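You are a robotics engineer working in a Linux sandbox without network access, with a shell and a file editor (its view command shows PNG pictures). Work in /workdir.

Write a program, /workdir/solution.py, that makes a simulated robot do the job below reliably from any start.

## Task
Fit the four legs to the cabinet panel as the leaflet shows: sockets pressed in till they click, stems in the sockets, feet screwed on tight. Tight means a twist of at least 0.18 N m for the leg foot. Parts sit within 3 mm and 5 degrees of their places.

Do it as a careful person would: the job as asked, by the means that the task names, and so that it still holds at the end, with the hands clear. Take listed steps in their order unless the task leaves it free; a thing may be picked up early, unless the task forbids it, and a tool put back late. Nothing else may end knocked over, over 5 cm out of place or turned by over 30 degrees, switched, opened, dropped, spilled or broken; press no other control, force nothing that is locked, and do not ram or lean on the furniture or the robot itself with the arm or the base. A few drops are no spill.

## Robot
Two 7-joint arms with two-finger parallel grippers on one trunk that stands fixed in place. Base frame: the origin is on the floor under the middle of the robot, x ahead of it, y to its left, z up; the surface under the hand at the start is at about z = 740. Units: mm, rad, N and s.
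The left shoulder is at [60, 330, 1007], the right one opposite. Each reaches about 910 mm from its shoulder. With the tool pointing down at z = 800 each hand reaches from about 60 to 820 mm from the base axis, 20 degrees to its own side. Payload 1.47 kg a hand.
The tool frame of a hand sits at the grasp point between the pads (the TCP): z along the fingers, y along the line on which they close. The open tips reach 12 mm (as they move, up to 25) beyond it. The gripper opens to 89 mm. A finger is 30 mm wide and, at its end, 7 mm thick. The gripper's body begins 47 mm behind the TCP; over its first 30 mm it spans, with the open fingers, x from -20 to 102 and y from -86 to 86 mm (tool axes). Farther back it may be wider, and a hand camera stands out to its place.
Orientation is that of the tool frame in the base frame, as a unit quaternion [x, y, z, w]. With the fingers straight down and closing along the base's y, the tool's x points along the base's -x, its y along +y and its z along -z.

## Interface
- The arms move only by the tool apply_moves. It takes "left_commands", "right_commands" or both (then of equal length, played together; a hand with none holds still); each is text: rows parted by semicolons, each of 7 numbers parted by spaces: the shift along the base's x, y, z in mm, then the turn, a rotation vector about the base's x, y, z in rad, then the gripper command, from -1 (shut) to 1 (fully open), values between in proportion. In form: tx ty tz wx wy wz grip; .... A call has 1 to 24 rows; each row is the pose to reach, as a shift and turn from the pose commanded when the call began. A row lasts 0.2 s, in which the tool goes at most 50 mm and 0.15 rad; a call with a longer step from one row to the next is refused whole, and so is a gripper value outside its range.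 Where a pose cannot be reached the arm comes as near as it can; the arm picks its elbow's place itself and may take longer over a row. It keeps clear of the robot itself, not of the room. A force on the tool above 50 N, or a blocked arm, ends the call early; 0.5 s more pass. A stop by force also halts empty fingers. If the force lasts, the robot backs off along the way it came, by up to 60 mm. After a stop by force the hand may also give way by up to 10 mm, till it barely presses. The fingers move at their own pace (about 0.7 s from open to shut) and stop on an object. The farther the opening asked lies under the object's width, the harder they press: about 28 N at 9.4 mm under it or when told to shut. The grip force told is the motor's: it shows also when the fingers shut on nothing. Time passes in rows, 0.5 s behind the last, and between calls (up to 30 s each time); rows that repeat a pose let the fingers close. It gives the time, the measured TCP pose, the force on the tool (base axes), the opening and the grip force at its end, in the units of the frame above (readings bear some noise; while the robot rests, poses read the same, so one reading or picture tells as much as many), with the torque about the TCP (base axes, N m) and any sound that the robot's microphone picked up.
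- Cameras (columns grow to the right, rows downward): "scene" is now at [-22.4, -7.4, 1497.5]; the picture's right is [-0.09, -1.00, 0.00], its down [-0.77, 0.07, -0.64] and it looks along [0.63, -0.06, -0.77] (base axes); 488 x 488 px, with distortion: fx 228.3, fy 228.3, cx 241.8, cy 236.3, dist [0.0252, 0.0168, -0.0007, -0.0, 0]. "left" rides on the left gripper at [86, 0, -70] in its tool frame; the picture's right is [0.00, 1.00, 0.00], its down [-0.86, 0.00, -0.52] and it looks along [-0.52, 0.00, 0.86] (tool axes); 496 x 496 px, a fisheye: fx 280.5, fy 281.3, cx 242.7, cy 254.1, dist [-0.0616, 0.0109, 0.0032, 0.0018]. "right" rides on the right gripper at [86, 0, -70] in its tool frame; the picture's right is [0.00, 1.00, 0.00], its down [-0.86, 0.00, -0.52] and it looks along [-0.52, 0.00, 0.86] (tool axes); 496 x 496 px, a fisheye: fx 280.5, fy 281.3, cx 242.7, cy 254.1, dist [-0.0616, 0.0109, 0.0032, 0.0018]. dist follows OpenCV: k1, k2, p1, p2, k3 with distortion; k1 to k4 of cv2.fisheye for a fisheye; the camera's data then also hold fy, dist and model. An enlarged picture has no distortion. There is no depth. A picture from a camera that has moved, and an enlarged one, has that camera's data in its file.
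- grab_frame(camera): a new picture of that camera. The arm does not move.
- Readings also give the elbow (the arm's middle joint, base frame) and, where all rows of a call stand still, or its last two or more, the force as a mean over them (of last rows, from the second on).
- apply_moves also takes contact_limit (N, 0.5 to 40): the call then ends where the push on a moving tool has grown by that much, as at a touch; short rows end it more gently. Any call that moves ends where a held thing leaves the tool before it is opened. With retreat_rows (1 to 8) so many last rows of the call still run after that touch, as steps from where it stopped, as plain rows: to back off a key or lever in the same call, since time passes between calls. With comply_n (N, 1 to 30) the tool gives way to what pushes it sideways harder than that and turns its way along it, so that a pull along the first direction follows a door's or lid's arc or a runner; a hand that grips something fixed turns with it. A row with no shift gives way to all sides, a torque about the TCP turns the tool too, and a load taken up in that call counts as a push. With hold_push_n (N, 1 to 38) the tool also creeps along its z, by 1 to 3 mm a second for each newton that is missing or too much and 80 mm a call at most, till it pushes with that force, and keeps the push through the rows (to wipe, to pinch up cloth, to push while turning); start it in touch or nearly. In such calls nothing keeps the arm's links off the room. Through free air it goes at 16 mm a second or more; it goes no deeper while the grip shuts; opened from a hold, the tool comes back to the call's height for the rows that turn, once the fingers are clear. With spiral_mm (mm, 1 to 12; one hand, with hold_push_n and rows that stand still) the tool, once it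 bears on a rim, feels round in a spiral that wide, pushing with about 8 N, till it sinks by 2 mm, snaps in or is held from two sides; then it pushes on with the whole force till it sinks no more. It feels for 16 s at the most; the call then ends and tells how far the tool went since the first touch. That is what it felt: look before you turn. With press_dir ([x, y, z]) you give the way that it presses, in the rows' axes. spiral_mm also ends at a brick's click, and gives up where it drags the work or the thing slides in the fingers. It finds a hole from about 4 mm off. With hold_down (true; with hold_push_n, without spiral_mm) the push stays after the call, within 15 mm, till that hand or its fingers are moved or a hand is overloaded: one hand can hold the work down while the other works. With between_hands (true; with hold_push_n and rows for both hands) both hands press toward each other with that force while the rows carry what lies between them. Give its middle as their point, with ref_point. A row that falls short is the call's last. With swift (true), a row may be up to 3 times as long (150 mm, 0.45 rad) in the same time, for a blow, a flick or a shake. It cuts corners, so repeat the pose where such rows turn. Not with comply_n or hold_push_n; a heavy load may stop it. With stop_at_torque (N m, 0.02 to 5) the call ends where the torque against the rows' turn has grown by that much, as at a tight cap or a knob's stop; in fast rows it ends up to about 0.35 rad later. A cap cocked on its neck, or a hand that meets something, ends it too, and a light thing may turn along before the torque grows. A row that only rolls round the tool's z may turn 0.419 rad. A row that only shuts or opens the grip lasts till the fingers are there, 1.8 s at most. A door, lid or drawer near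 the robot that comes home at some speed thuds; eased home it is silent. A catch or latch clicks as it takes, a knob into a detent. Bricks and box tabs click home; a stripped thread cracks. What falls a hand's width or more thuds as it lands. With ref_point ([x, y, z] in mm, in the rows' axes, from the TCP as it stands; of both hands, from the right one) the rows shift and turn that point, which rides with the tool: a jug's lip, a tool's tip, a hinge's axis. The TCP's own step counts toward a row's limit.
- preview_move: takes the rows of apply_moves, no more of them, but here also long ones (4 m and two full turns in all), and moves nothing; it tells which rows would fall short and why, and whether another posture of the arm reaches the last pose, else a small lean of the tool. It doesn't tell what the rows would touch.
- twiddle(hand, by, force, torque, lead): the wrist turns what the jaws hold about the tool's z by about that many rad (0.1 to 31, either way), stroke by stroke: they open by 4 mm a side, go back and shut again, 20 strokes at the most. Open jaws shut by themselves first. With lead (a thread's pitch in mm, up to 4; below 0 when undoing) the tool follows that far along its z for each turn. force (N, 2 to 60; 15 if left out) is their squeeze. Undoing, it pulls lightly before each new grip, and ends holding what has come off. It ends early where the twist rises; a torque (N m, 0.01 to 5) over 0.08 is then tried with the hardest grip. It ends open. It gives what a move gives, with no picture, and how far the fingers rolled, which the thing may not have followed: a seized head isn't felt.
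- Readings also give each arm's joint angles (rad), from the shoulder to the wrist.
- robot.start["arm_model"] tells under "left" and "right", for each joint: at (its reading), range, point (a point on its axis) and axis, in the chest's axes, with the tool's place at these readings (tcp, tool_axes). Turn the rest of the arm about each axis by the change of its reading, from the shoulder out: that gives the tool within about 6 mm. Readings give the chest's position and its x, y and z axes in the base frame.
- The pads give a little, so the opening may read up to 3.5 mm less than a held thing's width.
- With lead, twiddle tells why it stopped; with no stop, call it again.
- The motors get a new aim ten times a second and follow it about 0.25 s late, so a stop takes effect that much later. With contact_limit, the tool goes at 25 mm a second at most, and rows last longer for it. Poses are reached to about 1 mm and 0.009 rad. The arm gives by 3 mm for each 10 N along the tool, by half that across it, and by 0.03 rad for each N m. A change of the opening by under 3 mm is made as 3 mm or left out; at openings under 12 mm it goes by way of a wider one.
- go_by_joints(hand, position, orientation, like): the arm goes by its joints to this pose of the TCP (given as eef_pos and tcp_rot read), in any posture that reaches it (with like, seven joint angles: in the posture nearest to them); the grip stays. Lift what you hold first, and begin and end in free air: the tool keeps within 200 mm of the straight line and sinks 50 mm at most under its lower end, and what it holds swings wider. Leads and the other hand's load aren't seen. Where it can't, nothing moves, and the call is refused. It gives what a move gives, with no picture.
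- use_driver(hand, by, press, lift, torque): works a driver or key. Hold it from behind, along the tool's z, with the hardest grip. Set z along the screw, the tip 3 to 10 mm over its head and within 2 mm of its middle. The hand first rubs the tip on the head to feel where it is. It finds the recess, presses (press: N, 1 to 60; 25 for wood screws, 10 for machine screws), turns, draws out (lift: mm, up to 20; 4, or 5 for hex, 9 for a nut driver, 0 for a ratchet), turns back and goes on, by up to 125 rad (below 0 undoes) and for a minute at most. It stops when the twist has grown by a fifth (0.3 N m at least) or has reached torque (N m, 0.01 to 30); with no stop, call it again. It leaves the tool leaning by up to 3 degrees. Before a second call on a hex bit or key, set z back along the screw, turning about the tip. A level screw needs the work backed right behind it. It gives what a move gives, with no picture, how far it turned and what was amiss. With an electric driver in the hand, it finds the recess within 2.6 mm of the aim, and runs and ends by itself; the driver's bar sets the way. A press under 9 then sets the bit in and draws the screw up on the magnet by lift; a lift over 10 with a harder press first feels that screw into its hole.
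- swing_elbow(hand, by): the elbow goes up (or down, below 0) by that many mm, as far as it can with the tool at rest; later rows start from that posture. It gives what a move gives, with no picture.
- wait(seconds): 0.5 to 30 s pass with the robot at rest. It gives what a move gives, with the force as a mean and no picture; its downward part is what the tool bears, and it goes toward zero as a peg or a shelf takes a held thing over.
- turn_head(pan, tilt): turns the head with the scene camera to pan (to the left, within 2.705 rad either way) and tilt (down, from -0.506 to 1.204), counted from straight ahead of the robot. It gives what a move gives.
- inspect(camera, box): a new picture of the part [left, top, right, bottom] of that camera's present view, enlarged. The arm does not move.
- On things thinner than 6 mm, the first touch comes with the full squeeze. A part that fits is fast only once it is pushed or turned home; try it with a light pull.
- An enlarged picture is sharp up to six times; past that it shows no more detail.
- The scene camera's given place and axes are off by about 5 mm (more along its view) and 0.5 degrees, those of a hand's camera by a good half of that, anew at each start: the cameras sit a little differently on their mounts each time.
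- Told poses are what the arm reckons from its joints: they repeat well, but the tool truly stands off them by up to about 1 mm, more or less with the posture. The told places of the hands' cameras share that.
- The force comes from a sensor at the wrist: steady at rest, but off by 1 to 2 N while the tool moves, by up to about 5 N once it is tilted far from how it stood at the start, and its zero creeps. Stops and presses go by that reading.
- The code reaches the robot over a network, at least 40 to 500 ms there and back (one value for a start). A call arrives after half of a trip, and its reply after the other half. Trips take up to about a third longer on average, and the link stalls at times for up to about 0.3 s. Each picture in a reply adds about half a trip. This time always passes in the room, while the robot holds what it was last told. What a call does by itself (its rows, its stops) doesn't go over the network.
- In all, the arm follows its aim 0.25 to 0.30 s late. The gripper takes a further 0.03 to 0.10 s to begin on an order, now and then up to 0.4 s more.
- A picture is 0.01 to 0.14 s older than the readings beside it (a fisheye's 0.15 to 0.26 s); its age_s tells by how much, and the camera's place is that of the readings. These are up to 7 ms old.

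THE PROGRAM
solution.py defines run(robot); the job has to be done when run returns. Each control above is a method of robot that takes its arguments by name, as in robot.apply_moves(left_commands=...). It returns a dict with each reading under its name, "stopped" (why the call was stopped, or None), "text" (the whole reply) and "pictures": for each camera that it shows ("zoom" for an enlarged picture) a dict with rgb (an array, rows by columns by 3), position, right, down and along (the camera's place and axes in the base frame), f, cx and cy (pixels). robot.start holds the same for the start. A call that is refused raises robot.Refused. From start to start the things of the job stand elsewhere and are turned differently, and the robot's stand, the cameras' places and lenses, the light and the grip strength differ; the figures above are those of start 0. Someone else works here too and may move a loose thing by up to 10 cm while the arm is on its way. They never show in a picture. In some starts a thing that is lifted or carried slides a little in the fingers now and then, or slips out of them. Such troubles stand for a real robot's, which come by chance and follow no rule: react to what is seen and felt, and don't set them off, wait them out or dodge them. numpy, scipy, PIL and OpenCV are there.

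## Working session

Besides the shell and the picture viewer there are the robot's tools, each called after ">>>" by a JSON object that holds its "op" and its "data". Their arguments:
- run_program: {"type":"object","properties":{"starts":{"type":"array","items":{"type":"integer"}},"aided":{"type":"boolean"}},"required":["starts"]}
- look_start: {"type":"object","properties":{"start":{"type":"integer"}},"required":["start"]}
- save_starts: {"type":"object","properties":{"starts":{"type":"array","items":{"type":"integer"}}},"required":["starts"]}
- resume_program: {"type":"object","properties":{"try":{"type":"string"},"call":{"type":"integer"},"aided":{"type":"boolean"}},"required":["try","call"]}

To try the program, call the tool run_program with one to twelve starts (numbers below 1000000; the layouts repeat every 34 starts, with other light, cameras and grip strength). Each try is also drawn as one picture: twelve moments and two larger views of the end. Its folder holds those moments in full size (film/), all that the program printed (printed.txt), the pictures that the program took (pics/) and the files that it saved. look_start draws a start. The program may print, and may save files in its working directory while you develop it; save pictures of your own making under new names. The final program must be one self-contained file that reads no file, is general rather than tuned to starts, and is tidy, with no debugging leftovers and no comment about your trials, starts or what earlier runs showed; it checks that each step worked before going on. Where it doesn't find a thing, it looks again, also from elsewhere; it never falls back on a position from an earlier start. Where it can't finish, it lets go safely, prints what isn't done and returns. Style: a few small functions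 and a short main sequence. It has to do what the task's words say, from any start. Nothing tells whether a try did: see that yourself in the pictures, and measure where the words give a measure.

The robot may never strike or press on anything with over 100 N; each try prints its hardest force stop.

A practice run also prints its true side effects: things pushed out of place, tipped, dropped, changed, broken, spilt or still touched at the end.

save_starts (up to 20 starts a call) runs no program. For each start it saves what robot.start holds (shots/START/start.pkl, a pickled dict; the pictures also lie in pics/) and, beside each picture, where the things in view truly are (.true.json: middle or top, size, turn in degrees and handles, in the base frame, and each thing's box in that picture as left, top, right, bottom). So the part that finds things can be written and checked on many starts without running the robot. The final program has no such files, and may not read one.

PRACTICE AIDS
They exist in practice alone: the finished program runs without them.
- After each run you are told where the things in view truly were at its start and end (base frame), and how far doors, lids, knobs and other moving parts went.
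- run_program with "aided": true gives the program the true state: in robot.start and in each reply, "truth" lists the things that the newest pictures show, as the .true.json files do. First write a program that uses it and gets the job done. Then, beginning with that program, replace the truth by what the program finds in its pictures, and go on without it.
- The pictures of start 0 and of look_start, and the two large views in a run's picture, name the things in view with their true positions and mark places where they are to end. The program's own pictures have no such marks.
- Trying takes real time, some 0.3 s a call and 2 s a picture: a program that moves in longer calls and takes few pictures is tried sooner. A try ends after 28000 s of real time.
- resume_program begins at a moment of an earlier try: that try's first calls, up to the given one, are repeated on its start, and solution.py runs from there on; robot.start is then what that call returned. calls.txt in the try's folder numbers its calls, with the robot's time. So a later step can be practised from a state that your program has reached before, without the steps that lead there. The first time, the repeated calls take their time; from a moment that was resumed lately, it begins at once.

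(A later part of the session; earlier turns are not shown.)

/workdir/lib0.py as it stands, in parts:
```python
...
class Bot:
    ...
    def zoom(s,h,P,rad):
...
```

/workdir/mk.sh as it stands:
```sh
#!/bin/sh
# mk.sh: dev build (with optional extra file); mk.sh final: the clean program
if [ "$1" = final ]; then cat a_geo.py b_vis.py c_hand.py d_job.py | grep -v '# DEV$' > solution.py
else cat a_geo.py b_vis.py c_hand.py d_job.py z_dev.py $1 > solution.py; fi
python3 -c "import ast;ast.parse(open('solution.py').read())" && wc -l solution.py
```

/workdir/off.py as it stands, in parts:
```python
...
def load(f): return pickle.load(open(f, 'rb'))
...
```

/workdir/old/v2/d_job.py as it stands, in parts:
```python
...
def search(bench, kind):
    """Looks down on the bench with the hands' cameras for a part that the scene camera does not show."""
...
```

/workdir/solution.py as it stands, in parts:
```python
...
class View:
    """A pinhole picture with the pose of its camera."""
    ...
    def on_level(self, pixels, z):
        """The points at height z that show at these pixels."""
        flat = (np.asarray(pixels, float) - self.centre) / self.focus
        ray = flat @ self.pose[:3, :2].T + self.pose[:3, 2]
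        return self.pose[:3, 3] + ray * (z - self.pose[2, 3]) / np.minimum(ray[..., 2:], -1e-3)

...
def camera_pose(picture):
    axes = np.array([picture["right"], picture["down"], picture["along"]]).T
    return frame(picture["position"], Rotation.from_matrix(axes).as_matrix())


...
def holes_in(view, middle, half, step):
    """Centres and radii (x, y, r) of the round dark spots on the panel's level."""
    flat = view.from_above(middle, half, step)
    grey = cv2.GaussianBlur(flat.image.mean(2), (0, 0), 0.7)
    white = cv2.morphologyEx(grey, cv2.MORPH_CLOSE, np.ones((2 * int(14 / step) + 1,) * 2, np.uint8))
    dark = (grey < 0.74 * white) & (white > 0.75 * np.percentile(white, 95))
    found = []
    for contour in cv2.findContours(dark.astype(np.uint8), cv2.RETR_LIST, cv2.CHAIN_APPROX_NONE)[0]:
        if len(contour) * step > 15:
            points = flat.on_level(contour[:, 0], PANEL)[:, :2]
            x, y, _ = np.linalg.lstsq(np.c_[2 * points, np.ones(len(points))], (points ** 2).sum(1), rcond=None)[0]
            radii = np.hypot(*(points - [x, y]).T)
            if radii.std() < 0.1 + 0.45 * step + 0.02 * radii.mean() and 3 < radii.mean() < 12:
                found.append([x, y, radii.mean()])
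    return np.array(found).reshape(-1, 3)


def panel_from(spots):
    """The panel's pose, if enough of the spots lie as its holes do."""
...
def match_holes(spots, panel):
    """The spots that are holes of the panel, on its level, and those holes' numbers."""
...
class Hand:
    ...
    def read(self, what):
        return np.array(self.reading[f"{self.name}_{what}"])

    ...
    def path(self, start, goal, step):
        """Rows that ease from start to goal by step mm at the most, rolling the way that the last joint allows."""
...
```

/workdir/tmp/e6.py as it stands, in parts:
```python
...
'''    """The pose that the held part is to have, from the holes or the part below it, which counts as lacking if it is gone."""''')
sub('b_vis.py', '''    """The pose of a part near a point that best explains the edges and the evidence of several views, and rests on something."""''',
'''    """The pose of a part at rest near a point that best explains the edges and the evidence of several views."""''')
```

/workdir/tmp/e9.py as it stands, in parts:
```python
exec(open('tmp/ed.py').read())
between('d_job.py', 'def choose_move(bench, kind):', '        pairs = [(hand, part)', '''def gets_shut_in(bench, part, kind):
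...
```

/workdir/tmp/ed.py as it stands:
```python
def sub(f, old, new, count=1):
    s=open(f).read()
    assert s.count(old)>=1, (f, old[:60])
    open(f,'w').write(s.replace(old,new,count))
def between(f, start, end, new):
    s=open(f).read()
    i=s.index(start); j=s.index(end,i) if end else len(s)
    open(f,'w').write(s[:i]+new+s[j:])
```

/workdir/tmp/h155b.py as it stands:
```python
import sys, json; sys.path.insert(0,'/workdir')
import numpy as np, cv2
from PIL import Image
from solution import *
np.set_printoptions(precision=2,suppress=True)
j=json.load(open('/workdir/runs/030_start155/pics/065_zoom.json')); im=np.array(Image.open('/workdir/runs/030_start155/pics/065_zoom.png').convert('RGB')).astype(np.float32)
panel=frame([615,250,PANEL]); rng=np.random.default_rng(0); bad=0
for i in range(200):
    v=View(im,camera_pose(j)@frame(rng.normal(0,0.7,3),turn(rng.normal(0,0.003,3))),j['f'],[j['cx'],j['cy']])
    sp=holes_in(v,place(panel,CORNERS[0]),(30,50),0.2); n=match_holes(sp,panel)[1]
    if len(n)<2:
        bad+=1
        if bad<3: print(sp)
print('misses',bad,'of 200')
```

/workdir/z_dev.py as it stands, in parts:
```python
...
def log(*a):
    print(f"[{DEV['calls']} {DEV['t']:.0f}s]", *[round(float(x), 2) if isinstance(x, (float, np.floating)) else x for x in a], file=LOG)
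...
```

View /workdir/tmp/m.png

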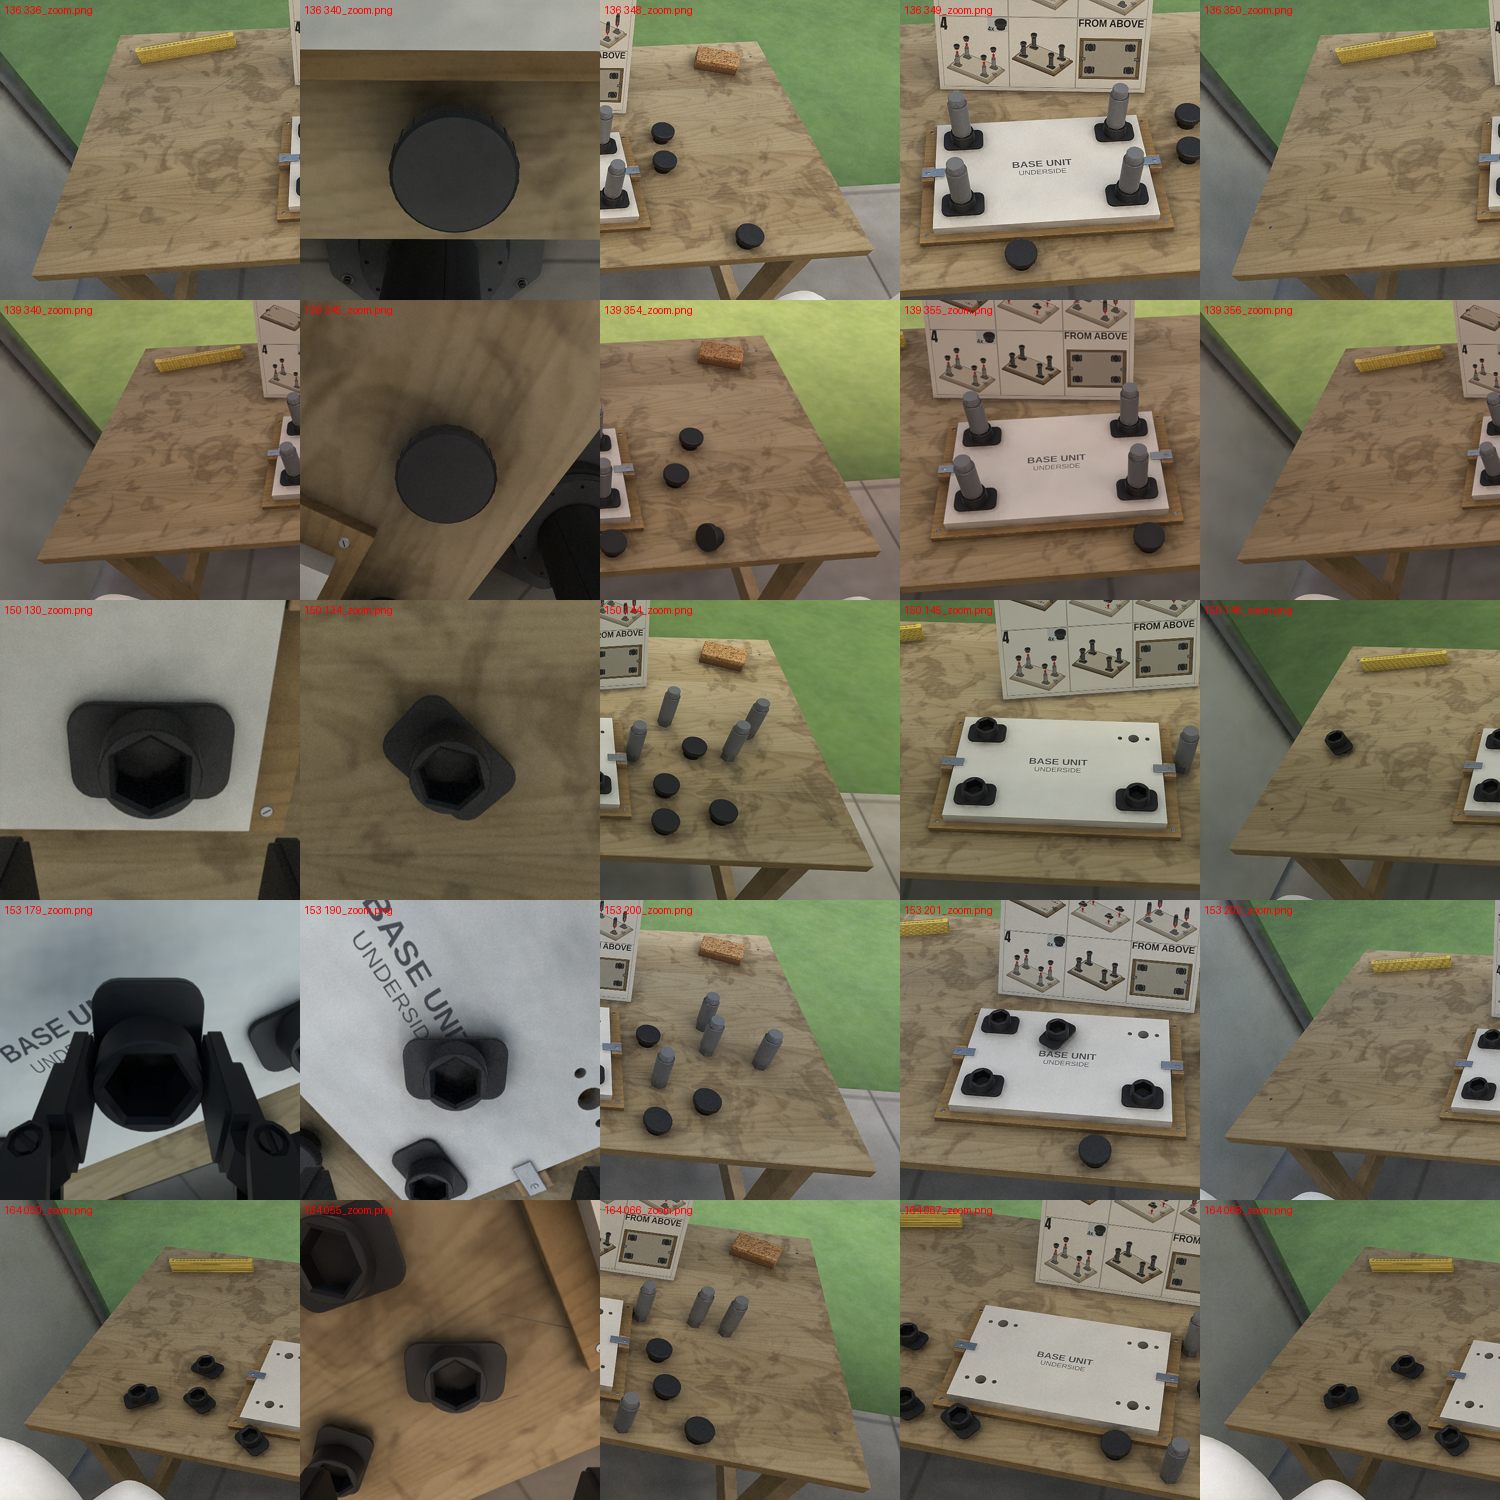

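```bash
cd /workdir && python3 - <<'EOF'
exec(open('tmp/ed.py').read())
sub('a_geo.py','''            if radii.std() < 0.1 + 0.45 * step + 0.02 * radii.mean() and 3 < radii.mean() < 12:
''','''            whole = cv2.contourArea(contour) * step ** 2 > 2.5 * radii.mean() ** 2
            if whole and radii.std() < 0.1 + 0.45 * step + 0.02 * radii.mean() and 3 < radii.mean() < 12:
''')
EOF
./mk.sh final && python3 tmp/h155b.py && cat > tmp/hcmp.py <<'EOF'
import sys, json, glob, importlib.util; sys.path.insert(0,'/workdir')
import numpy as np
from PIL import Image
def mod(p):
    s=importlib.util.spec_from_file_location('m'+str(abs(hash(p))),p); m=importlib.util.module_from_spec(s); sys.modules[s.name]=m; s.loader.exec_module(m); return m
N,O=mod('/workdir/solution.py'),mod('/workdir/old/v8/solution.py')
tot=diff=0
for d in sorted(glob.glob('/workdir/runs/030_start*')+glob.glob('/workdir/runs/028_start*')):
    fs=sorted(glob.glob(d+'/pics/*zoom.png'), key=lambda f:int(f.split('/')[-1].split('_')[0]))[:9]
    panel=None
    for k,f in enumerate(fs):
        j=json.load(open(f[:-4]+'.json')); im=np.array(Image.open(f).convert('RGB')).astype(np.float32)
        v=N.View(im,N.camera_pose(j),j['f'],[j['cx'],j['cy']])
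        if k==0:
            mid=v.on_level(np.array(im.shape[1::-1])/2,N.PANEL); a,b=(M.holes_in(v,mid,(200,280),0.8) for M in (N,O)); panel=N.panel_from(a)
            if panel is None: print('no panel',d); break
        else: a,b=(M.holes_in(v,panel[:3,3],(150,220),0.35) for M in (N,O))
        na,nb=(len(N.match_holes(x,panel)[1]) for x in (a,b)); tot+=1
        if na!=nb: diff+=1; print(f,na,nb)
print(tot,'pictures,',diff,'differ')
EOF
python3 tmp/hcmp.py; awk 'length>130' solution.py
```

```text
1445 solution.py
[[688.99 355.44  11.77]
 [690.21 414.74   4.18]
 [690.25 363.71   4.19]
 [690.25 389.23  10.02]]
[[684.76 353.52  10.34]
 [687.64 362.15   4.23]
 [687.67 413.55   4.22]
 [687.66 387.86  10.11]]
misses 12 of 200
216 pictures, 0 differTraceback (most recent call last):
  File "<stdin>", line 2, in <module>
  File "<string>", line 3, in sub
AssertionError: ('a_geo.py', '            if radii.std() < 0.1 + 0.45 * step + 0.02 * radi')
```

```bash
cd /workdir && grep -n 'radii.std()' a_geo.py b_vis.py && python3 - <<'EOF' && ./mk.sh final && grep -n 'whole' solution.py && python3 tmp/h155b.py && python3 tmp/hcmp.py; awk 'length>130' solution.py
exec(open('tmp/ed.py').read())
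sub('b_vis.py','''            if radii.std() < 0.1 + 0.45 * step + 0.02 * radii.mean() and 3 < radii.mean() < 12:
''','''            whole = cv2.contourArea(contour) * step ** 2 > 2.5 * radii.mean() ** 2
            if whole and radii.std() < 0.1 + 0.45 * step + 0.02 * radii.mean() and 3 < radii.mean() < 12:
''')
EOF
```

```text
b_vis.py:91:            if radii.std() < 0.1 + 0.45 * step + 0.02 * radii.mean() and 3 < radii.mean() < 12:
1446 solution.py
260:            whole = cv2.contourArea(contour) * step ** 2 > 2.5 * radii.mean() ** 2
261:            if whole and radii.std() < 0.1 + 0.45 * step + 0.02 * radii.mean() and 3 < radii.mean() < 12:
misses 0 of 200
216 pictures, 0 differ
```

>>> {"op": "run_program", "data": {"starts": [171,172,174,175,176,178,179,180,182,183,185]}}

```text
start 171: the program ran to its end; ended at 1087 s after 490 calls; force stops 0; side effects: none; picture: runs/031_start171/film.png
truly, at the start (base frame, mm): leg stem middle [437.0, -99.0, 790.0], turned -170.0 degrees; leg stem middle [701.0, -506.0, 790.0], turned -170.0 degrees; leg stem middle [874.0, -339.0, 790.0], turned -155.0 degrees; leg stem middle [777.0, -198.0, 790.0], turned 130.0 degrees; leg socket middle [608.0, 228.0, 757.0], turned 48.0 degrees; leg foot middle [775.0, -300.0, 755.0], turned 38.0 degrees; leg socket middle [479.0, 232.0, 757.0], turned 115.0 degrees; leg foot middle [527.0, -492.0, 755.0], turned 162.0 degrees; leg socket middle [755.0, 209.0, 757.0], turned -64.0 degrees; leg foot middle [671.0, -390.0, 755.0], turned -52.0 degrees; leg socket middle [691.0, 373.0, 757.0], turned 123.0 degrees; leg foot middle [533.0, -374.0, 755.0], turned -82.0 degrees
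truly, at the end (base frame, mm): leg stem middle [690.0, 90.0, 825.0], turned -153.0 degrees; leg stem middle [690.0, -190.0, 825.0], turned -153.0 degrees; leg stem middle [540.0, 90.0, 825.0], turned -93.0 degrees; leg stem middle [540.0, -190.0, 825.0], turned 147.0 degrees; leg socket middle [690.0, 90.0, 778.0], turned 90.0 degrees; leg foot middle [690.0, 90.0, 875.0], turned 88.0 degrees; leg socket middle [690.0, -190.0, 778.0], turned 90.0 degrees; leg foot middle [540.0, 90.0, 875.0], turned -137.0 degrees; leg socket middle [540.0, 90.0, 778.0], turned -90.0 degrees; leg foot middle [540.0, -190.0, 875.0], turned -27.0 degrees; leg socket middle [540.0, -190.0, 778.0], turned 90.0 degrees; leg foot middle [690.0, -190.0, 875.0], turned -62.0 degrees
Leg 2: socket pressed in till it clicked.
Leg 1: socket pressed in till it clicked.
Leg 3: socket pressed in till it clicked.
Leg 4: socket pressed in till it clicked.
Leg 1: stem pushed into its socket.
Leg 2: stem pushed into its socket.
Leg 4: stem pushed into its socket.
Leg 3: stem pushed into its socket.
Leg 2: foot screwed on with 0.29 N m.
Leg 4: foot screwed on with 0.27 N m.
Leg 3: foot screwed on with 0.30 N m.
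Leg 1: foot screwed on with 0.26 N m.

start 172: the program ran to its end; ended at 1022 s after 494 calls; force stops 0; side effects: none; picture: runs/031_start172/film.png
truly, at the start (base frame, mm): leg stem middle [461.0, -117.0, 790.0], turned 106.0 degrees; leg stem middle [540.0, -517.0, 790.0], turned -159.0 degrees; leg stem middle [648.0, -325.0, 790.0], turned -16.0 degrees; leg stem middle [745.0, -307.0, 790.0], turned -67.0 degrees; leg socket middle [466.0, 252.0, 757.0], turned 19.0 degrees; leg foot middle [451.0, -346.0, 755.0], turned -180.0 degrees; leg socket middle [592.0, 457.0, 757.0], turned 164.0 degrees; leg foot middle [525.0, -416.0, 755.0], turned -85.0 degrees; leg socket middle [677.0, 200.0, 757.0], turned 14.0 degrees; leg foot middle [558.0, -342.0, 755.0], turned -88.0 degrees; leg socket middle [691.0, 382.0, 757.0], turned -172.0 degrees; leg foot middle [681.0, -475.0, 755.0], turned 175.0 degrees
truly, at the end (base frame, mm): leg stem middle [690.0, 90.0, 825.0], turned 147.0 degrees; leg stem middle [540.0, 90.0, 825.0], turned -93.0 degrees; leg stem middle [540.0, -190.0, 825.0], turned 27.0 degrees; leg stem middle [690.0, -190.0, 825.0], turned -93.0 degrees; leg socket middle [690.0, -190.0, 778.0], turned -90.0 degrees; leg foot middle [689.0, -190.0, 876.0], turned -160.0 degrees; leg socket middle [540.0, -190.0, 778.0], turned 90.0 degrees; leg foot middle [539.0, 90.0, 876.0], turned -21.0 degrees; leg socket middle [690.0, 90.0, 778.0], turned 90.0 degrees; leg foot middle [540.0, -190.0, 875.0], turned -79.0 degrees; leg socket middle [540.0, 90.0, 778.0], turned -90.0 degrees; leg foot middle [690.0, 90.0, 875.0], turned -122.0 degrees
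Leg 2: socket pressed in till it clicked.
Leg 1: socket pressed in till it clicked.
Leg 3: socket pressed in till it clicked.
Trying again: the right hand was stopped: stopped in row 8 (right hand): the held thing left the tool; the commanded pose is now the measured one.
Leg 4: socket pressed in till it clicked.
Leg 1: stem pushed into its socket.
Leg 2: stem pushed into its socket.
Leg 4: stem pushed into its socket.
Leg 3: stem pushed into its socket.
Leg 2: foot screwed on with 0.28 N m.
Leg 4: foot screwed on with 0.28 N m.
Leg 3: foot screwed on with 0.28 N m.
Leg 1: foot screwed on with 0.27 N m.

start 174: the program ran to its end; ended at 1161 s after 488 calls; force stops 0; side effects: none; picture: runs/031_start174/film.png
truly, at the start (base frame, mm): leg stem middle [450.0, 22.0, 790.0], turned 128.0 degrees; leg stem middle [621.0, -459.0, 790.0], turned 152.0 degrees; leg stem middle [740.0, -246.0, 790.0], turned -12.0 degrees; leg stem middle [612.0, -330.0, 790.0], turned -20.0 degrees; leg socket middle [671.0, 363.0, 757.0], turned 49.0 degrees; leg foot middle [609.0, -255.0, 755.0], turned 92.0 degrees; leg socket middle [461.0, 357.0, 757.0], turned 107.0 degrees; leg foot middle [465.0, -251.0, 755.0], turned -9.0 degrees; leg socket middle [568.0, 372.0, 757.0], turned 41.0 degrees; leg foot middle [810.0, -239.0, 755.0], turned -22.0 degrees; leg socket middle [626.0, 542.0, 757.0], turned 97.0 degrees; leg foot middle [792.0, -401.0, 755.0], turned 135.0 degrees
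truly, at the end (base frame, mm): leg stem middle [689.0, 190.0, 825.0], turned 147.0 degrees; leg stem middle [540.0, 190.0, 825.0], turned -153.0 degrees; leg stem middle [690.0, -90.0, 825.0], turned 27.0 degrees; leg stem middle [540.0, -90.0, 825.0], turned 27.0 degrees; leg socket middle [540.0, 190.0, 778.0], turned 90.0 degrees; leg foot middle [690.0, -90.0, 875.0], turned 107.0 degrees; leg socket middle [690.0, 190.0, 778.0], turned 90.0 degrees; leg foot middle [689.0, 190.0, 876.0], turned 48.0 degrees; leg socket middle [540.0, -90.0, 778.0], turned 90.0 degrees; leg foot middle [540.0, -90.0, 875.0], turned -32.0 degrees; leg socket middle [690.0, -90.0, 778.0], turned 90.0 degrees; leg foot middle [540.0, 190.0, 875.0], turned 36.0 degrees
Leg 1: socket pressed in till it clicked.
Leg 3: socket pressed in till it clicked.
Leg 4: socket pressed in till it clicked.
Leg 2: socket pressed in till it clicked.
Leg 1: stem pushed into its socket.
Leg 2: stem pushed into its socket.
Leg 4: stem pushed into its socket.
Leg 3: stem pushed into its socket.
Leg 1: foot screwed on with 0.26 N m.
Leg 2: foot screwed on with 0.27 N m.
Leg 4: foot screwed on with 0.26 N m.
Leg 3: foot screwed on with 0.26 N m.

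start 175: the program ran to its end; ended at 1018 s after 485 calls; force stops 0; side effects: none; picture: runs/031_start175/film.png
truly, at the start (base frame, mm): leg stem middle [440.0, 132.0, 790.0], turned -156.0 degrees; leg stem middle [676.0, -139.0, 790.0], turned -65.0 degrees; leg stem middle [756.0, -203.0, 790.0], turned -2.0 degrees; leg stem middle [782.0, -329.0, 790.0], turned -119.0 degrees; leg socket middle [537.0, 458.0, 757.0], turned -33.0 degrees; leg foot middle [461.0, -200.0, 755.0], turned -99.0 degrees; leg socket middle [449.0, 356.0, 758.0], turned -4.0 degrees; leg foot middle [648.0, -270.0, 755.0], turned -121.0 degrees; leg socket middle [672.0, 459.0, 757.0], turned -1.0 degrees; leg foot middle [564.0, -141.0, 755.0], turned 168.0 degrees; leg socket middle [546.0, 676.0, 757.0], turned 151.0 degrees; leg foot middle [432.0, -38.0, 755.0], turned 168.0 degrees
truly, at the end (base frame, mm): leg stem middle [690.0, 290.0, 825.0], turned -153.0 degrees; leg stem middle [540.0, 10.0, 825.0], turned -33.0 degrees; leg stem middle [540.0, 290.0, 825.0], turned 27.0 degrees; leg stem middle [690.0, 10.0, 825.0], turned -93.0 degrees; leg socket middle [690.0, 290.0, 778.0], turned -90.0 degrees; leg foot middle [690.0, 10.0, 875.0], turned -74.0 degrees; leg socket middle [690.0, 10.0, 778.0], turned -90.0 degrees; leg foot middle [540.0, 10.0, 875.0], turned -79.0 degrees; leg socket middle [540.0, 290.0, 778.0], turned 90.0 degrees; leg foot middle [540.0, 290.0, 875.0], turned -127.0 degrees; leg socket middle [540.0, 10.0, 778.0], turned 90.0 degrees; leg foot middle [690.0, 290.0, 875.0], turned -160.0 degrees
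Leg 1: socket pressed in till it clicked.
Trying again: the socket is not as it was.
Leg 3: socket pressed in till it clicked.
Leg 2: socket pressed in till it clicked.
Leg 4: socket pressed in till it clicked.
Leg 1: stem pushed into its socket.
Leg 4: stem pushed into its socket.
Leg 3: stem pushed into its socket.
Leg 2: stem pushed into its socket.
Leg 1: foot screwed on with 0.26 N m.
Leg 3: foot screwed on with 0.26 N m.
Leg 2: foot screwed on with 0.27 N m.
Leg 4: foot screwed on with 0.27 N m.

start 176: the program ran to its end; ended at 1271 s after 601 calls; force stops 0; side effects: none; picture: runs/031_start176/film.png
truly, at the start (base frame, mm): leg stem middle [635.0, -209.0, 790.0], turned 2.0 degrees; leg stem middle [536.0, -300.0, 790.0], turned 130.0 degrees; leg stem middle [732.0, -356.0, 790.0], turned -65.0 degrees; leg stem middle [733.0, -218.0, 790.0], turned -1.0 degrees; leg socket middle [614.0, 296.0, 757.0], turned -170.0 degrees; leg foot middle [474.0, -215.0, 755.0], turned 102.0 degrees; leg socket middle [484.0, 502.0, 757.0], turned 47.0 degrees; leg foot middle [452.0, -318.0, 755.0], turned 77.0 degrees; leg socket middle [448.0, 121.0, 757.0], turned -96.0 degrees; leg foot middle [579.0, -453.0, 755.0], turned 103.0 degrees; leg socket middle [705.0, 382.0, 757.0], turned 80.0 degrees; leg foot middle [638.0, -291.0, 755.0], turned -97.0 degrees
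truly, at the end (base frame, mm): leg stem middle [690.0, -90.0, 825.0], turned 27.0 degrees; leg stem middle [690.0, 190.0, 825.0], turned 148.0 degrees; leg stem middle [540.0, 190.0, 825.0], turned 27.0 degrees; leg stem middle [540.0, -90.0, 825.0], turned 27.0 degrees; leg socket middle [540.0, 190.0, 778.0], turned 90.0 degrees; leg foot middle [689.0, 190.0, 876.0], turned 158.0 degrees; leg socket middle [690.0, -90.0, 778.0], turned -90.0 degrees; leg foot middle [540.0, -90.0, 875.0], turned 110.0 degrees; leg socket middle [690.0, 190.0, 778.0], turned -90.0 degrees; leg foot middle [540.0, 190.0, 875.0], turned 115.0 degrees; leg socket middle [540.0, -90.0, 778.0], turned 90.0 degrees; leg foot middle [690.0, -90.0, 875.0], turned -68.0 degrees
Trying again: the right hand was stopped: stopped in row 21 (right hand): the held thing left the tool; the commanded pose is now the measured one.
Leg 1: socket pressed in till it clicked.
Trying again: the grip missed the socket.
Trying again: the socket is not as it was.
Leg 3: socket pressed in till it clicked.
Leg 4: socket pressed in till it clicked.
Leg 2: socket pressed in till it clicked.
Leg 2: stem pushed into its socket.
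Leg 4: stem pushed into its socket.
Leg 1: stem pushed into its socket.
Leg 3: stem pushed into its socket.
Leg 1: foot screwed on with 0.28 N m.
Leg 2: foot screwed on with 0.27 N m.
Leg 4: foot screwed on with 0.27 N m.
Leg 3: foot screwed on with 0.26 N m.

start 178: the program ran to its end; ended at 1158 s after 506 calls; force stops 0; side effects: none; picture: runs/031_start178/film.png
truly, at the start (base frame, mm): leg stem middle [704.0, -233.0, 790.0], turned 172.0 degrees; leg stem middle [727.0, -420.0, 790.0], turned -48.0 degrees; leg stem middle [645.0, -238.0, 790.0], turned -133.0 degrees; leg stem middle [575.0, -227.0, 790.0], turned 124.0 degrees; leg socket middle [769.0, 301.0, 757.0], turned -99.0 degrees; leg foot middle [509.0, -425.0, 755.0], turned -38.0 degrees; leg socket middle [515.0, 339.0, 757.0], turned -1.0 degrees; leg foot middle [781.0, -260.0, 755.0], turned -165.0 degrees; leg socket middle [454.0, 236.0, 758.0], turned 139.0 degrees; leg foot middle [461.0, -38.0, 755.0], turned -28.0 degrees; leg socket middle [602.0, 428.0, 757.0], turned 38.0 degrees; leg foot middle [604.0, -347.0, 755.0], turned 151.0 degrees
truly, at the end (base frame, mm): leg stem middle [540.0, -90.0, 825.0], turned -153.0 degrees; leg stem middle [540.0, 190.0, 825.0], turned 27.0 degrees; leg stem middle [690.0, 190.0, 825.0], turned -92.0 degrees; leg stem middle [690.0, -90.0, 825.0], turned 148.0 degrees; leg socket middle [690.0, 190.0, 778.0], turned -90.0 degrees; leg foot middle [540.0, -90.0, 875.0], turned 14.0 degrees; leg socket middle [540.0, 190.0, 778.0], turned -90.0 degrees; leg foot middle [690.0, 190.0, 875.0], turned -176.0 degrees; leg socket middle [690.0, -90.0, 778.0], turned 90.0 degrees; leg foot middle [540.0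, 190.0, 875.0], turned -47.0 degrees; leg socket middle [540.0, -90.0, 778.0], turned 90.0 degrees; leg foot middle [690.0, -90.0, 875.0], turned 173.0 degrees
Leg 1: socket pressed in till it clicked.
Leg 3: socket pressed in till it clicked.
Leg 4: socket pressed in till it clicked.
Leg 2: socket pressed in till it clicked.
Leg 2: stem pushed into its socket.
Leg 4: stem pushed into its socket.
Leg 1: stem pushed into its socket.
Leg 3: stem pushed into its socket.
Leg 2: foot screwed on with 0.28 N m.
Leg 4: foot screwed on with 0.26 N m.
Leg 1: foot screwed on with 0.27 N m.
Leg 3: foot screwed on with 0.27 N m.

start 179: the program ran to its end; ended at 968 s after 473 calls; force stops 0; side effects: none; picture: runs/031_start179/film.png
truly, at the start (base frame, mm): leg stem middle [635.0, -180.0, 790.0], turned 102.0 degrees; leg stem middle [685.0, -381.0, 790.0], turned 60.0 degrees; leg stem middle [858.0, -185.0, 790.0], turned -118.0 degrees; leg stem middle [454.0, -377.0, 790.0], turned -70.0 degrees; leg socket middle [468.0, 414.0, 757.0], turned 60.0 degrees; leg foot middle [455.0, 91.0, 755.0], turned -163.0 degrees; leg socket middle [662.0, 564.0, 757.0], turned 68.0 degrees; leg foot middle [752.0, -169.0, 755.0], turned 177.0 degrees; leg socket middle [452.0, 235.0, 758.0], turned -145.0 degrees; leg foot middle [479.0, -198.0, 755.0], turned 117.0 degrees; leg socket middle [603.0, 417.0, 757.0], turned 78.0 degrees; leg foot middle [767.0, -361.0, 755.0], turned -76.0 degrees
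truly, at the end (base frame, mm): leg stem middle [690.0, -40.0, 825.0], turned 88.0 degrees; leg stem middle [690.0, 240.0, 825.0], turned 89.0 degrees; leg stem middle [540.0, 240.0, 825.0], turned -153.0 degrees; leg stem middle [540.0, -39.0, 825.0], turned -33.0 degrees; leg socket middle [540.0, 240.0, 778.0], turned 90.0 degrees; leg foot middle [689.0, 240.0, 875.0], turned -164.0 degrees; leg socket middle [540.0, -40.0, 778.0], turned 90.0 degrees; leg foot middle [690.0, -40.0, 875.0], turned 164.0 degrees; leg socket middle [690.0, -40.0, 778.0], turned 90.0 degrees; leg foot middle [540.0, 240.0, 875.0], turned 160.0 degrees; leg socket middle [690.0, 240.0, 778.0], turned 90.0 degrees; leg foot middle [540.0, -39.0, 876.0], turned -40.0 degrees
Leg 1: socket pressed in till it clicked.
Leg 3: socket pressed in till it clicked.
Leg 4: socket pressed in till it clicked.
Leg 2: socket pressed in till it clicked.
Leg 2: stem pushed into its socket.
Leg 4: stem pushed into its socket.
Leg 1: stem pushed into its socket.
Leg 3: stem pushed into its socket.
Leg 1: foot screwed on with 0.29 N m.
Leg 3: foot screwed on with 0.28 N m.
Leg 2: foot screwed on with 0.29 N m.
Leg 4: foot screwed on with 0.26 N m.

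start 180: the program ran to its end; ended at 1004 s after 461 calls; force stops 0; side effects: none; picture: runs/031_start180/film.png
truly, at the start (base frame, mm): leg stem middle [823.0, -19.0, 790.0], turned 14.0 degrees; leg stem middle [625.0, -54.0, 790.0], turned 113.0 degrees; leg stem middle [632.0, -137.0, 790.0], turned -41.0 degrees; leg stem middle [774.0, -209.0, 790.0], turned -162.0 degrees; leg socket middle [443.0, 446.0, 757.0], turned 114.0 degrees; leg foot middle [434.0, 10.0, 755.0], turned 79.0 degrees; leg socket middle [450.0, 595.0, 757.0], turned 141.0 degrees; leg foot middle [530.0, -65.0, 755.0], turned -10.0 degrees; leg socket middle [579.0, 547.0, 757.0], turned -129.0 degrees; leg foot middle [585.0, -217.0, 755.0], turned -115.0 degrees; leg socket middle [618.0, 655.0, 757.0], turned -176.0 degrees; leg foot middle [446.0, 227.0, 755.0], turned 68.0 degrees
truly, at the end (base frame, mm): leg stem middle [540.0, 390.0, 825.0], turned 27.0 degrees; leg stem middle [690.0, 390.0, 825.0], turned 147.0 degrees; leg stem middle [540.0, 110.0, 825.0], turned -33.0 degrees; leg stem middle [690.0, 110.0, 825.0], turned -153.0 degrees; leg socket middle [690.0, 390.0, 778.0], turned 90.0 degrees; leg foot middle [540.0, 390.0, 875.0], turned 108.0 degrees; leg socket middle [690.0, 110.0, 778.0], turned 90.0 degrees; leg foot middle [690.0, 110.0, 875.0], turned 20.0 degrees; leg socket middle [540.0, 390.0, 778.0], turned -90.0 degrees; leg foot middle [540.0, 110.0, 875.0], turned -82.0 degrees; leg socket middle [540.0, 110.0, 778.0], turned 90.0 degrees; leg foot middle [690.0, 390.0, 875.0], turned 82.0 degrees
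Leg 1: socket pressed in till it clicked.
Leg 3: socket pressed in till it clicked.
Leg 2: socket pressed in till it clicked.
Leg 4: socket pressed in till it clicked.
Leg 1: stem pushed into its socket.
Leg 4: stem pushed into its socket.
Leg 3: stem pushed into its socket.
Leg 2: stem pushed into its socket.
Leg 1: foot screwed on with 0.26 N m.
Leg 3: foot screwed on with 0.28 N m.
Leg 2: foot screwed on with 0.27 N m.
Leg 4: foot screwed on with 0.28 N m.

start 182: the program ran to its end; ended at 1973 s after 857 calls; force stops 0; side effects: none; picture: runs/031_start182/film.png
truly, at the start (base frame, mm): leg stem middle [714.0, -393.0, 790.0], turned 12.0 degrees; leg stem middle [490.0, -424.0, 790.0], turned -87.0 degrees; leg stem middle [770.0, -459.0, 790.0], turned -105.0 degrees; leg stem middle [648.0, -292.0, 790.0], turned -41.0 degrees; leg socket middle [485.0, 224.0, 757.0], turned 32.0 degrees; leg foot middle [450.0, -240.0, 755.0], turned 99.0 degrees; leg socket middle [521.0, 392.0, 757.0], turned 149.0 degrees; leg foot middle [555.0, -537.0, 755.0], turned -177.0 degrees; leg socket middle [671.0, 294.0, 757.0], turned 93.0 degrees; leg foot middle [870.0, -305.0, 755.0], turned -119.0 degrees; leg socket middle [595.0, 259.0, 757.0], turned 87.0 degrees; leg foot middle [589.0, -402.0, 755.0], turned 145.0 degrees
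truly, at the end (base frame, mm): leg stem middle [540.0, -190.0, 825.0], turned 27.0 degrees; leg stem middle [690.0, 90.0, 825.0], turned -33.0 degrees; leg stem middle [540.0, 90.0, 825.0], turned -33.0 degrees; leg stem middle [690.0, -190.0, 825.0], turned -33.0 degrees; leg socket middle [690.0, -190.0, 778.0], turned -90.0 degrees; leg foot middle [689.0, 90.0, 876.0], turned -37.0 degrees; leg socket middle [540.0, -190.0, 778.0], turned 90.0 degrees; leg foot middle [540.0, -190.0, 875.0], turned -123.0 degrees; leg socket middle [540.0, 90.0, 778.0], turned 90.0 degrees; leg foot middle [540.0, 90.0, 875.0], turned -44.0 degrees; leg socket middle [690.0, 90.0, 778.0], turned 90.0 degrees; leg foot middle [690.0, -190.0, 875.0], turned 167.0 degrees
Leg 2: socket pressed in till it clicked.
Leg 1: socket pressed in till it clicked.
Leg 3: socket pressed in till it clicked.
Trying again: the grip missed the socket.
Leg 4: socket pressed in till it clicked.
Leg 2: stem pushed into its socket.
Leg 4: stem pushed into its socket.
Trying again: the stem does not sit straight in the fingers.
Leg 1: stem pushed into its socket.
Leg 3: stem pushed into its socket.
Trying again: the left hand was stopped: stopped in row 8 (left hand): the held thing left the tool; the commanded pose is now the measured one.
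Trying again: the right hand was stopped: stopped in row 12 (right hand): the held thing left the tool; the commanded pose is now the measured one.
Trying again: the left hand was stopped: stopped in row 24 (left hand): the held thing left the tool; the commanded pose is now the measured one.
Leg 2: foot screwed on with 0.27 N m.
Leg 4: foot screwed on with 0.26 N m.
Trying again: the right hand was stopped: stopped in row 23 (right hand): the held thing left the tool; the commanded pose is now the measured one.
Leg 1: foot screwed on with 0.27 N m.
Leg 3: foot screwed on with 0.26 N m.

start 183: the program ran to its end; ended at 1136 s after 476 calls; force stops 0; side effects: none; picture: runs/031_start183/film.png
truly, at the start (base frame, mm): leg stem middle [614.0, -232.0, 790.0], turned 86.0 degrees; leg stem middle [566.0, -349.0, 790.0], turned -66.0 degrees; leg stem middle [476.0, -315.0, 790.0], turned -177.0 degrees; leg stem middle [707.0, -287.0, 790.0], turned 109.0 degrees; leg socket middle [591.0, 300.0, 757.0], turned -168.0 degrees; leg foot middle [543.0, -461.0, 755.0], turned 166.0 degrees; leg socket middle [605.0, 404.0, 757.0], turned 122.0 degrees; leg foot middle [456.0, -191.0, 755.0], turned 69.0 degrees; leg socket middle [488.0, 515.0, 757.0], turned 166.0 degrees; leg foot middle [436.0, -72.0, 755.0], turned 75.0 degrees; leg socket middle [713.0, 290.0, 757.0], turned 150.0 degrees; leg foot middle [847.0, -441.0, 755.0], turned 132.0 degrees
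truly, at the end (base frame, mm): leg stem middle [690.0, -140.0, 825.0], turned 87.0 degrees; leg stem middle [690.0, 140.0, 825.0], turned -33.0 degrees; leg stem middle [540.0, 140.0, 825.0], turned -153.0 degrees; leg stem middle [540.0, -140.0, 825.0], turned 147.0 degrees; leg socket middle [540.0, 140.0, 778.0], turned -90.0 degrees; leg foot middle [690.0, -140.0, 875.0], turned -158.0 degrees; leg socket middle [540.0, -140.0, 778.0], turned 90.0 degrees; leg foot middle [540.0, 140.0, 875.0], turned -127.0 degrees; leg socket middle [690.0, -140.0, 778.0], turned 90.0 degrees; leg foot middle [690.0, 140.0, 875.0], turned 64.0 degrees; leg socket middle [690.0, 140.0, 778.0], turned 90.0 degrees; leg foot middle [540.0, -140.0, 875.0], turned 172.0 degrees
Leg 1: socket pressed in till it clicked.
Leg 3: socket pressed in till it clicked.
Leg 4: socket pressed in till it clicked.
Leg 2: socket pressed in till it clicked.
Leg 2: stem pushed into its socket.
Leg 4: stem pushed into its socket.
Leg 3: stem pushed into its socket.
Leg 1: stem pushed into its socket.
Leg 1: foot screwed on with 0.28 N m.
Leg 3: foot screwed on with 0.28 N m.
Leg 2: foot screwed on with 0.29 N m.
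Leg 4: foot screwed on with 0.26 N m.

start 185: the program ran to its end; ended at 1130 s after 484 calls; force stops 0; side effects: none; picture: runs/031_start185/film.png
truly, at the start (base frame, mm): leg stem middle [519.0, -286.0, 790.0], turned -59.0 degrees; leg stem middle [457.0, -274.0, 790.0], turned 161.0 degrees; leg stem middle [524.0, -148.0, 790.0], turned 72.0 degrees; leg stem middle [591.0, -172.0, 790.0], turned 22.0 degrees; leg socket middle [443.0, 227.0, 757.0], turned -137.0 degrees; leg foot middle [431.0, -17.0, 755.0], turned 75.0 degrees; leg socket middle [552.0, 457.0, 757.0], turned -36.0 degrees; leg foot middle [832.0, -142.0, 755.0], turned -29.0 degrees; leg socket middle [651.0, 572.0, 757.0], turned -14.0 degrees; leg foot middle [720.0, -192.0, 755.0], turned -57.0 degrees; leg socket middle [666.0, 444.0, 757.0], turned -169.0 degrees; leg foot middle [445.0, -155.0, 755.0], turned -130.0 degrees
truly, at the end (base frame, mm): leg stem middle [690.0, 10.0, 825.0], turned -33.0 degrees; leg stem middle [540.0, 290.0, 825.0], turned -153.0 degrees; leg stem middle [690.0, 290.0, 825.0], turned 88.0 degrees; leg stem middle [539.0, 10.0, 825.0], turned 30.0 degrees; leg socket middle [540.0, 10.0, 778.0], turned 90.0 degrees; leg foot middle [689.0, 290.0, 875.0], turned 108.0 degrees; leg socket middle [690.0, 290.0, 778.0], turned -90.0 degrees; leg foot middle [690.0, 10.0, 875.0], turned -62.0 degrees; leg socket middle [690.0, 10.0, 778.0], turned -90.0 degrees; leg foot middle [538.0, 10.0, 876.0], turned -30.0 degrees; leg socket middle [540.0, 290.0, 778.0], turned 90.0 degrees; leg foot middle [540.0, 290.0, 875.0], turned -83.0 degrees
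Leg 4: socket pressed in till it clicked.
Leg 1: socket pressed in till it clicked.
Leg 3: socket pressed in till it clicked.
Leg 2: socket pressed in till it clicked.
Leg 1: stem pushed into its socket.
Leg 4: stem pushed into its socket.
Leg 3: stem pushed into its socket.
Leg 2: stem pushed into its socket.
Leg 1: foot screwed on with 0.26 N m.
Leg 3: foot screwed on with 0.27 N m.
Leg 4: foot screwed on with 0.28 N m.
Leg 2: foot screwed on with 0.26 N m.
```

```bash
cd /workdir && mkdir -p old/v9 && cp a_geo.py b_vis.py c_hand.py d_job.py z_dev.py solution.py old/v9/ && cat > tmp/drift.py <<'EOF'
import re, glob, sys, numpy as np
np.set_printoptions(precision=1,suppress=True,linewidth=200)
num=r'-?\d+\.?\d*'
rows=[]
for d in sorted(sum([glob.glob(f'/workdir/runs/{r}_start*') for r in sys.argv[1:]],[])):
    try: L=open(d+'/log.txt').read().split('\n')
    except FileNotFoundError: continue
    seat=None
    for l in L:
        if m:=re.search(r'seat \d+ stem \[([^\]]*)\]',l): seat=np.array(m[1].split(),float)[:2]; track=[]
        elif seat is not None and (m:=re.search(r'(lined up|play \d+ \{[^}]*\}|tighten) ([lr]) \[([^\]]*)\].*roll (\S+) F \[([^\]]*)\]',l)):
            track.append((m[1],m[2],np.array(m[3].split(','),float)[:2],float(m[4]),np.array(m[5].split(','),float)[:2]))
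        elif seat is not None and (m:=re.search(r'home\? \d+ foot \[([^\]]*)\].*err \[([^\]]*)\]',l)):
            seen=np.array(m[1].split(),float); true=(seen-np.array(m[2].split(),float))[:2]
            nom=np.array([540 if true[0]<600 else 690, round(true[1]/10)*10])
            rows.append((d[-11:],track[-1][1],nom,seat-nom,track[-1][2]-seat,true-nom,seen[:2]-seat,track[-1][3],track[-1][4],[t[2]-seat for t in track if t[0]!='tighten']))
            seat=None
A=lambda k:np.array([r[k] for r in rows])
print(len(rows),'feet; seat err rms',A(3).std(0),'hand-seat mean',A(4).mean(0),'std',A(4).std(0),'max',np.hypot(*A(4).T).max().round(1),'true off counts',np.unique(np.hypot(*A(5).T).round(1),return_counts=True))
for r in sorted(rows,key=lambda r:-np.hypot(*r[5])-0.1*np.hypot(*r[4]))[:12]: print(r[0],r[1],r[2],'seat err',r[3],'hand-seat',r[4],'true',r[5].round(),'seen-seat',r[6],'roll',r[7],'F',r[8])
print('largest hand-seat');
for r in sorted(rows,key=lambda r:-np.hypot(*r[4]))[:3]: print(r[0],r[1],r[2],'hand-seat',r[4],'true',r[5].round(),' '.join(str(x) for x in r[9]))
EOF
python3 tmp/drift.py 019 020 021 022 023 024 025 026 027 029
```

```text
234 feet; seat err rms [0.5 0.6] hand-seat mean [0.3 0.3] std [0.8 1. ] max 4.6 true off counts (array([0. , 1. , 1.4]), array([219,  14,   1]))
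024_start47 r [ 540 -140] seat err [1.1 1.1] hand-seat [ 0.4 -0.2] true [1. 1.] seen-seat [1.1 0.1] roll -1.59 F [-0.9 -0.4]
026_start68 r [540  90] seat err [-0.8  0.5] hand-seat [-1.7 -3.7] true [ 0. -1.] seen-seat [ 0.3 -0.7] roll -0.51 F [0.4 1.6]
/020_start9 r [540 -40] seat err [-0.4 -0.2] hand-seat [-0.7  2.3] true [-1.  0.] seen-seat [ 0.1 -0.1] roll -1.0 F [1.2 1.4]
026_start70 r [540  90] seat err [-0.1 -0.2] hand-seat [ 1.7 -1. ] true [1. 0.] seen-seat [ 1.3 -0.5] roll -0.53 F [-1.7  1. ]
023_start41 r [ 690 -190] seat err [-1.   0.2] hand-seat [0.6 1.6] true [-1.  0.] seen-seat [-0.4 -0.1] roll -0.63 F [2.  0.2]
020_start16 r [540  90] seat err [-1.8  1. ] hand-seat [0.6 1.6] true [-1.  0.] seen-seat [0.4 0.4] roll -0.57 F [2.2 0.3]
025_start49 r [540  10] seat err [-0.7 -0.4] hand-seat [-0.4  1.5] true [-1.  0.] seen-seat [-0.4 -0.1] roll -0.73 F [1.  0.9]
023_start44 l [690 390] seat err [-0.4  1.4] hand-seat [1.  0.4] true [-1.  0.] seen-seat [-0.3 -0.2] roll -0.7 F [ 0.5 -0.5]
027_start78 l [690 390] seat err [-1.6 -0.8] hand-seat [-0.4  0.9] true [-1.  0.] seen-seat [ 0.7 -0.4] roll -0.56 F [2.6 1.8]
024_start47 l [540 140] seat err [-1.4  1.1] hand-seat [0.8 0.4] true [-1.  0.] seen-seat [ 0.8 -0.3] roll -1.71 F [0.8 0. ]
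023_start39 l [690  10] seat err [ 0.1 -0.7] hand-seat [-0.7  0.2] true [0. 1.] seen-seat [-0.6  0.1] roll -1.66 F [-0.1 -0.5]
026_start87 l [690 110] seat err [-1.2  0.5] hand-seat [-0.1  0.3] true [-1.  0.] seen-seat [-0.4 -0.1] roll -0.8 F [1.5 0.3]
largest hand-seat
026_start86 r [540 -90] hand-seat [-2.2 -4. ] true [0. 0.] [0.3 0. ] [1.1 0.2] [-0.7 -0.8] [-0.2 -2.4] [-2.7 -5.3] [-2.8 -5.5] [-2.4 -6.1] [-2.6 -6.3] [-1.9 -6. ] [-2.1 -6. ] [-2.2 -5.7] [-2.3 -5.9] [-1.9 -6.2] [-1.9 -6.4] [-1.7 -4.5]
026_start68 r [540  90] hand-seat [-1.7 -3.7] true [ 0. -1.] [1.1 0. ] [1.  0.4] [-0.4 -0.5] [ 0.2 -1.8] [-1.  -5.1] [-0.3 -5.5] [-0.1 -5.7] [-0.1 -5.9] [-0.8 -6. ] [-0.9 -6.1] [-0.6 -5.5] [-0.5 -5.7] [ 0.1 -5.7] [-0.7 -6.1] [-1.6 -4.5]
021_start12 l [690  90] hand-seat [ 2.9 -0.9] true [0. 0.] [0.5 1.1] [1.4 2.1] [2.1 1.2] [ 1.7 -1.2] [ 1.8 -1.5] [0.5 1.7] [1.  1.7] [0.4 0.1] [0.4 0.4] [0.5 0.3] [0.3 0.7] [0.9 0.4] [0.9 0.8] [ 2.8 -0.8]
```

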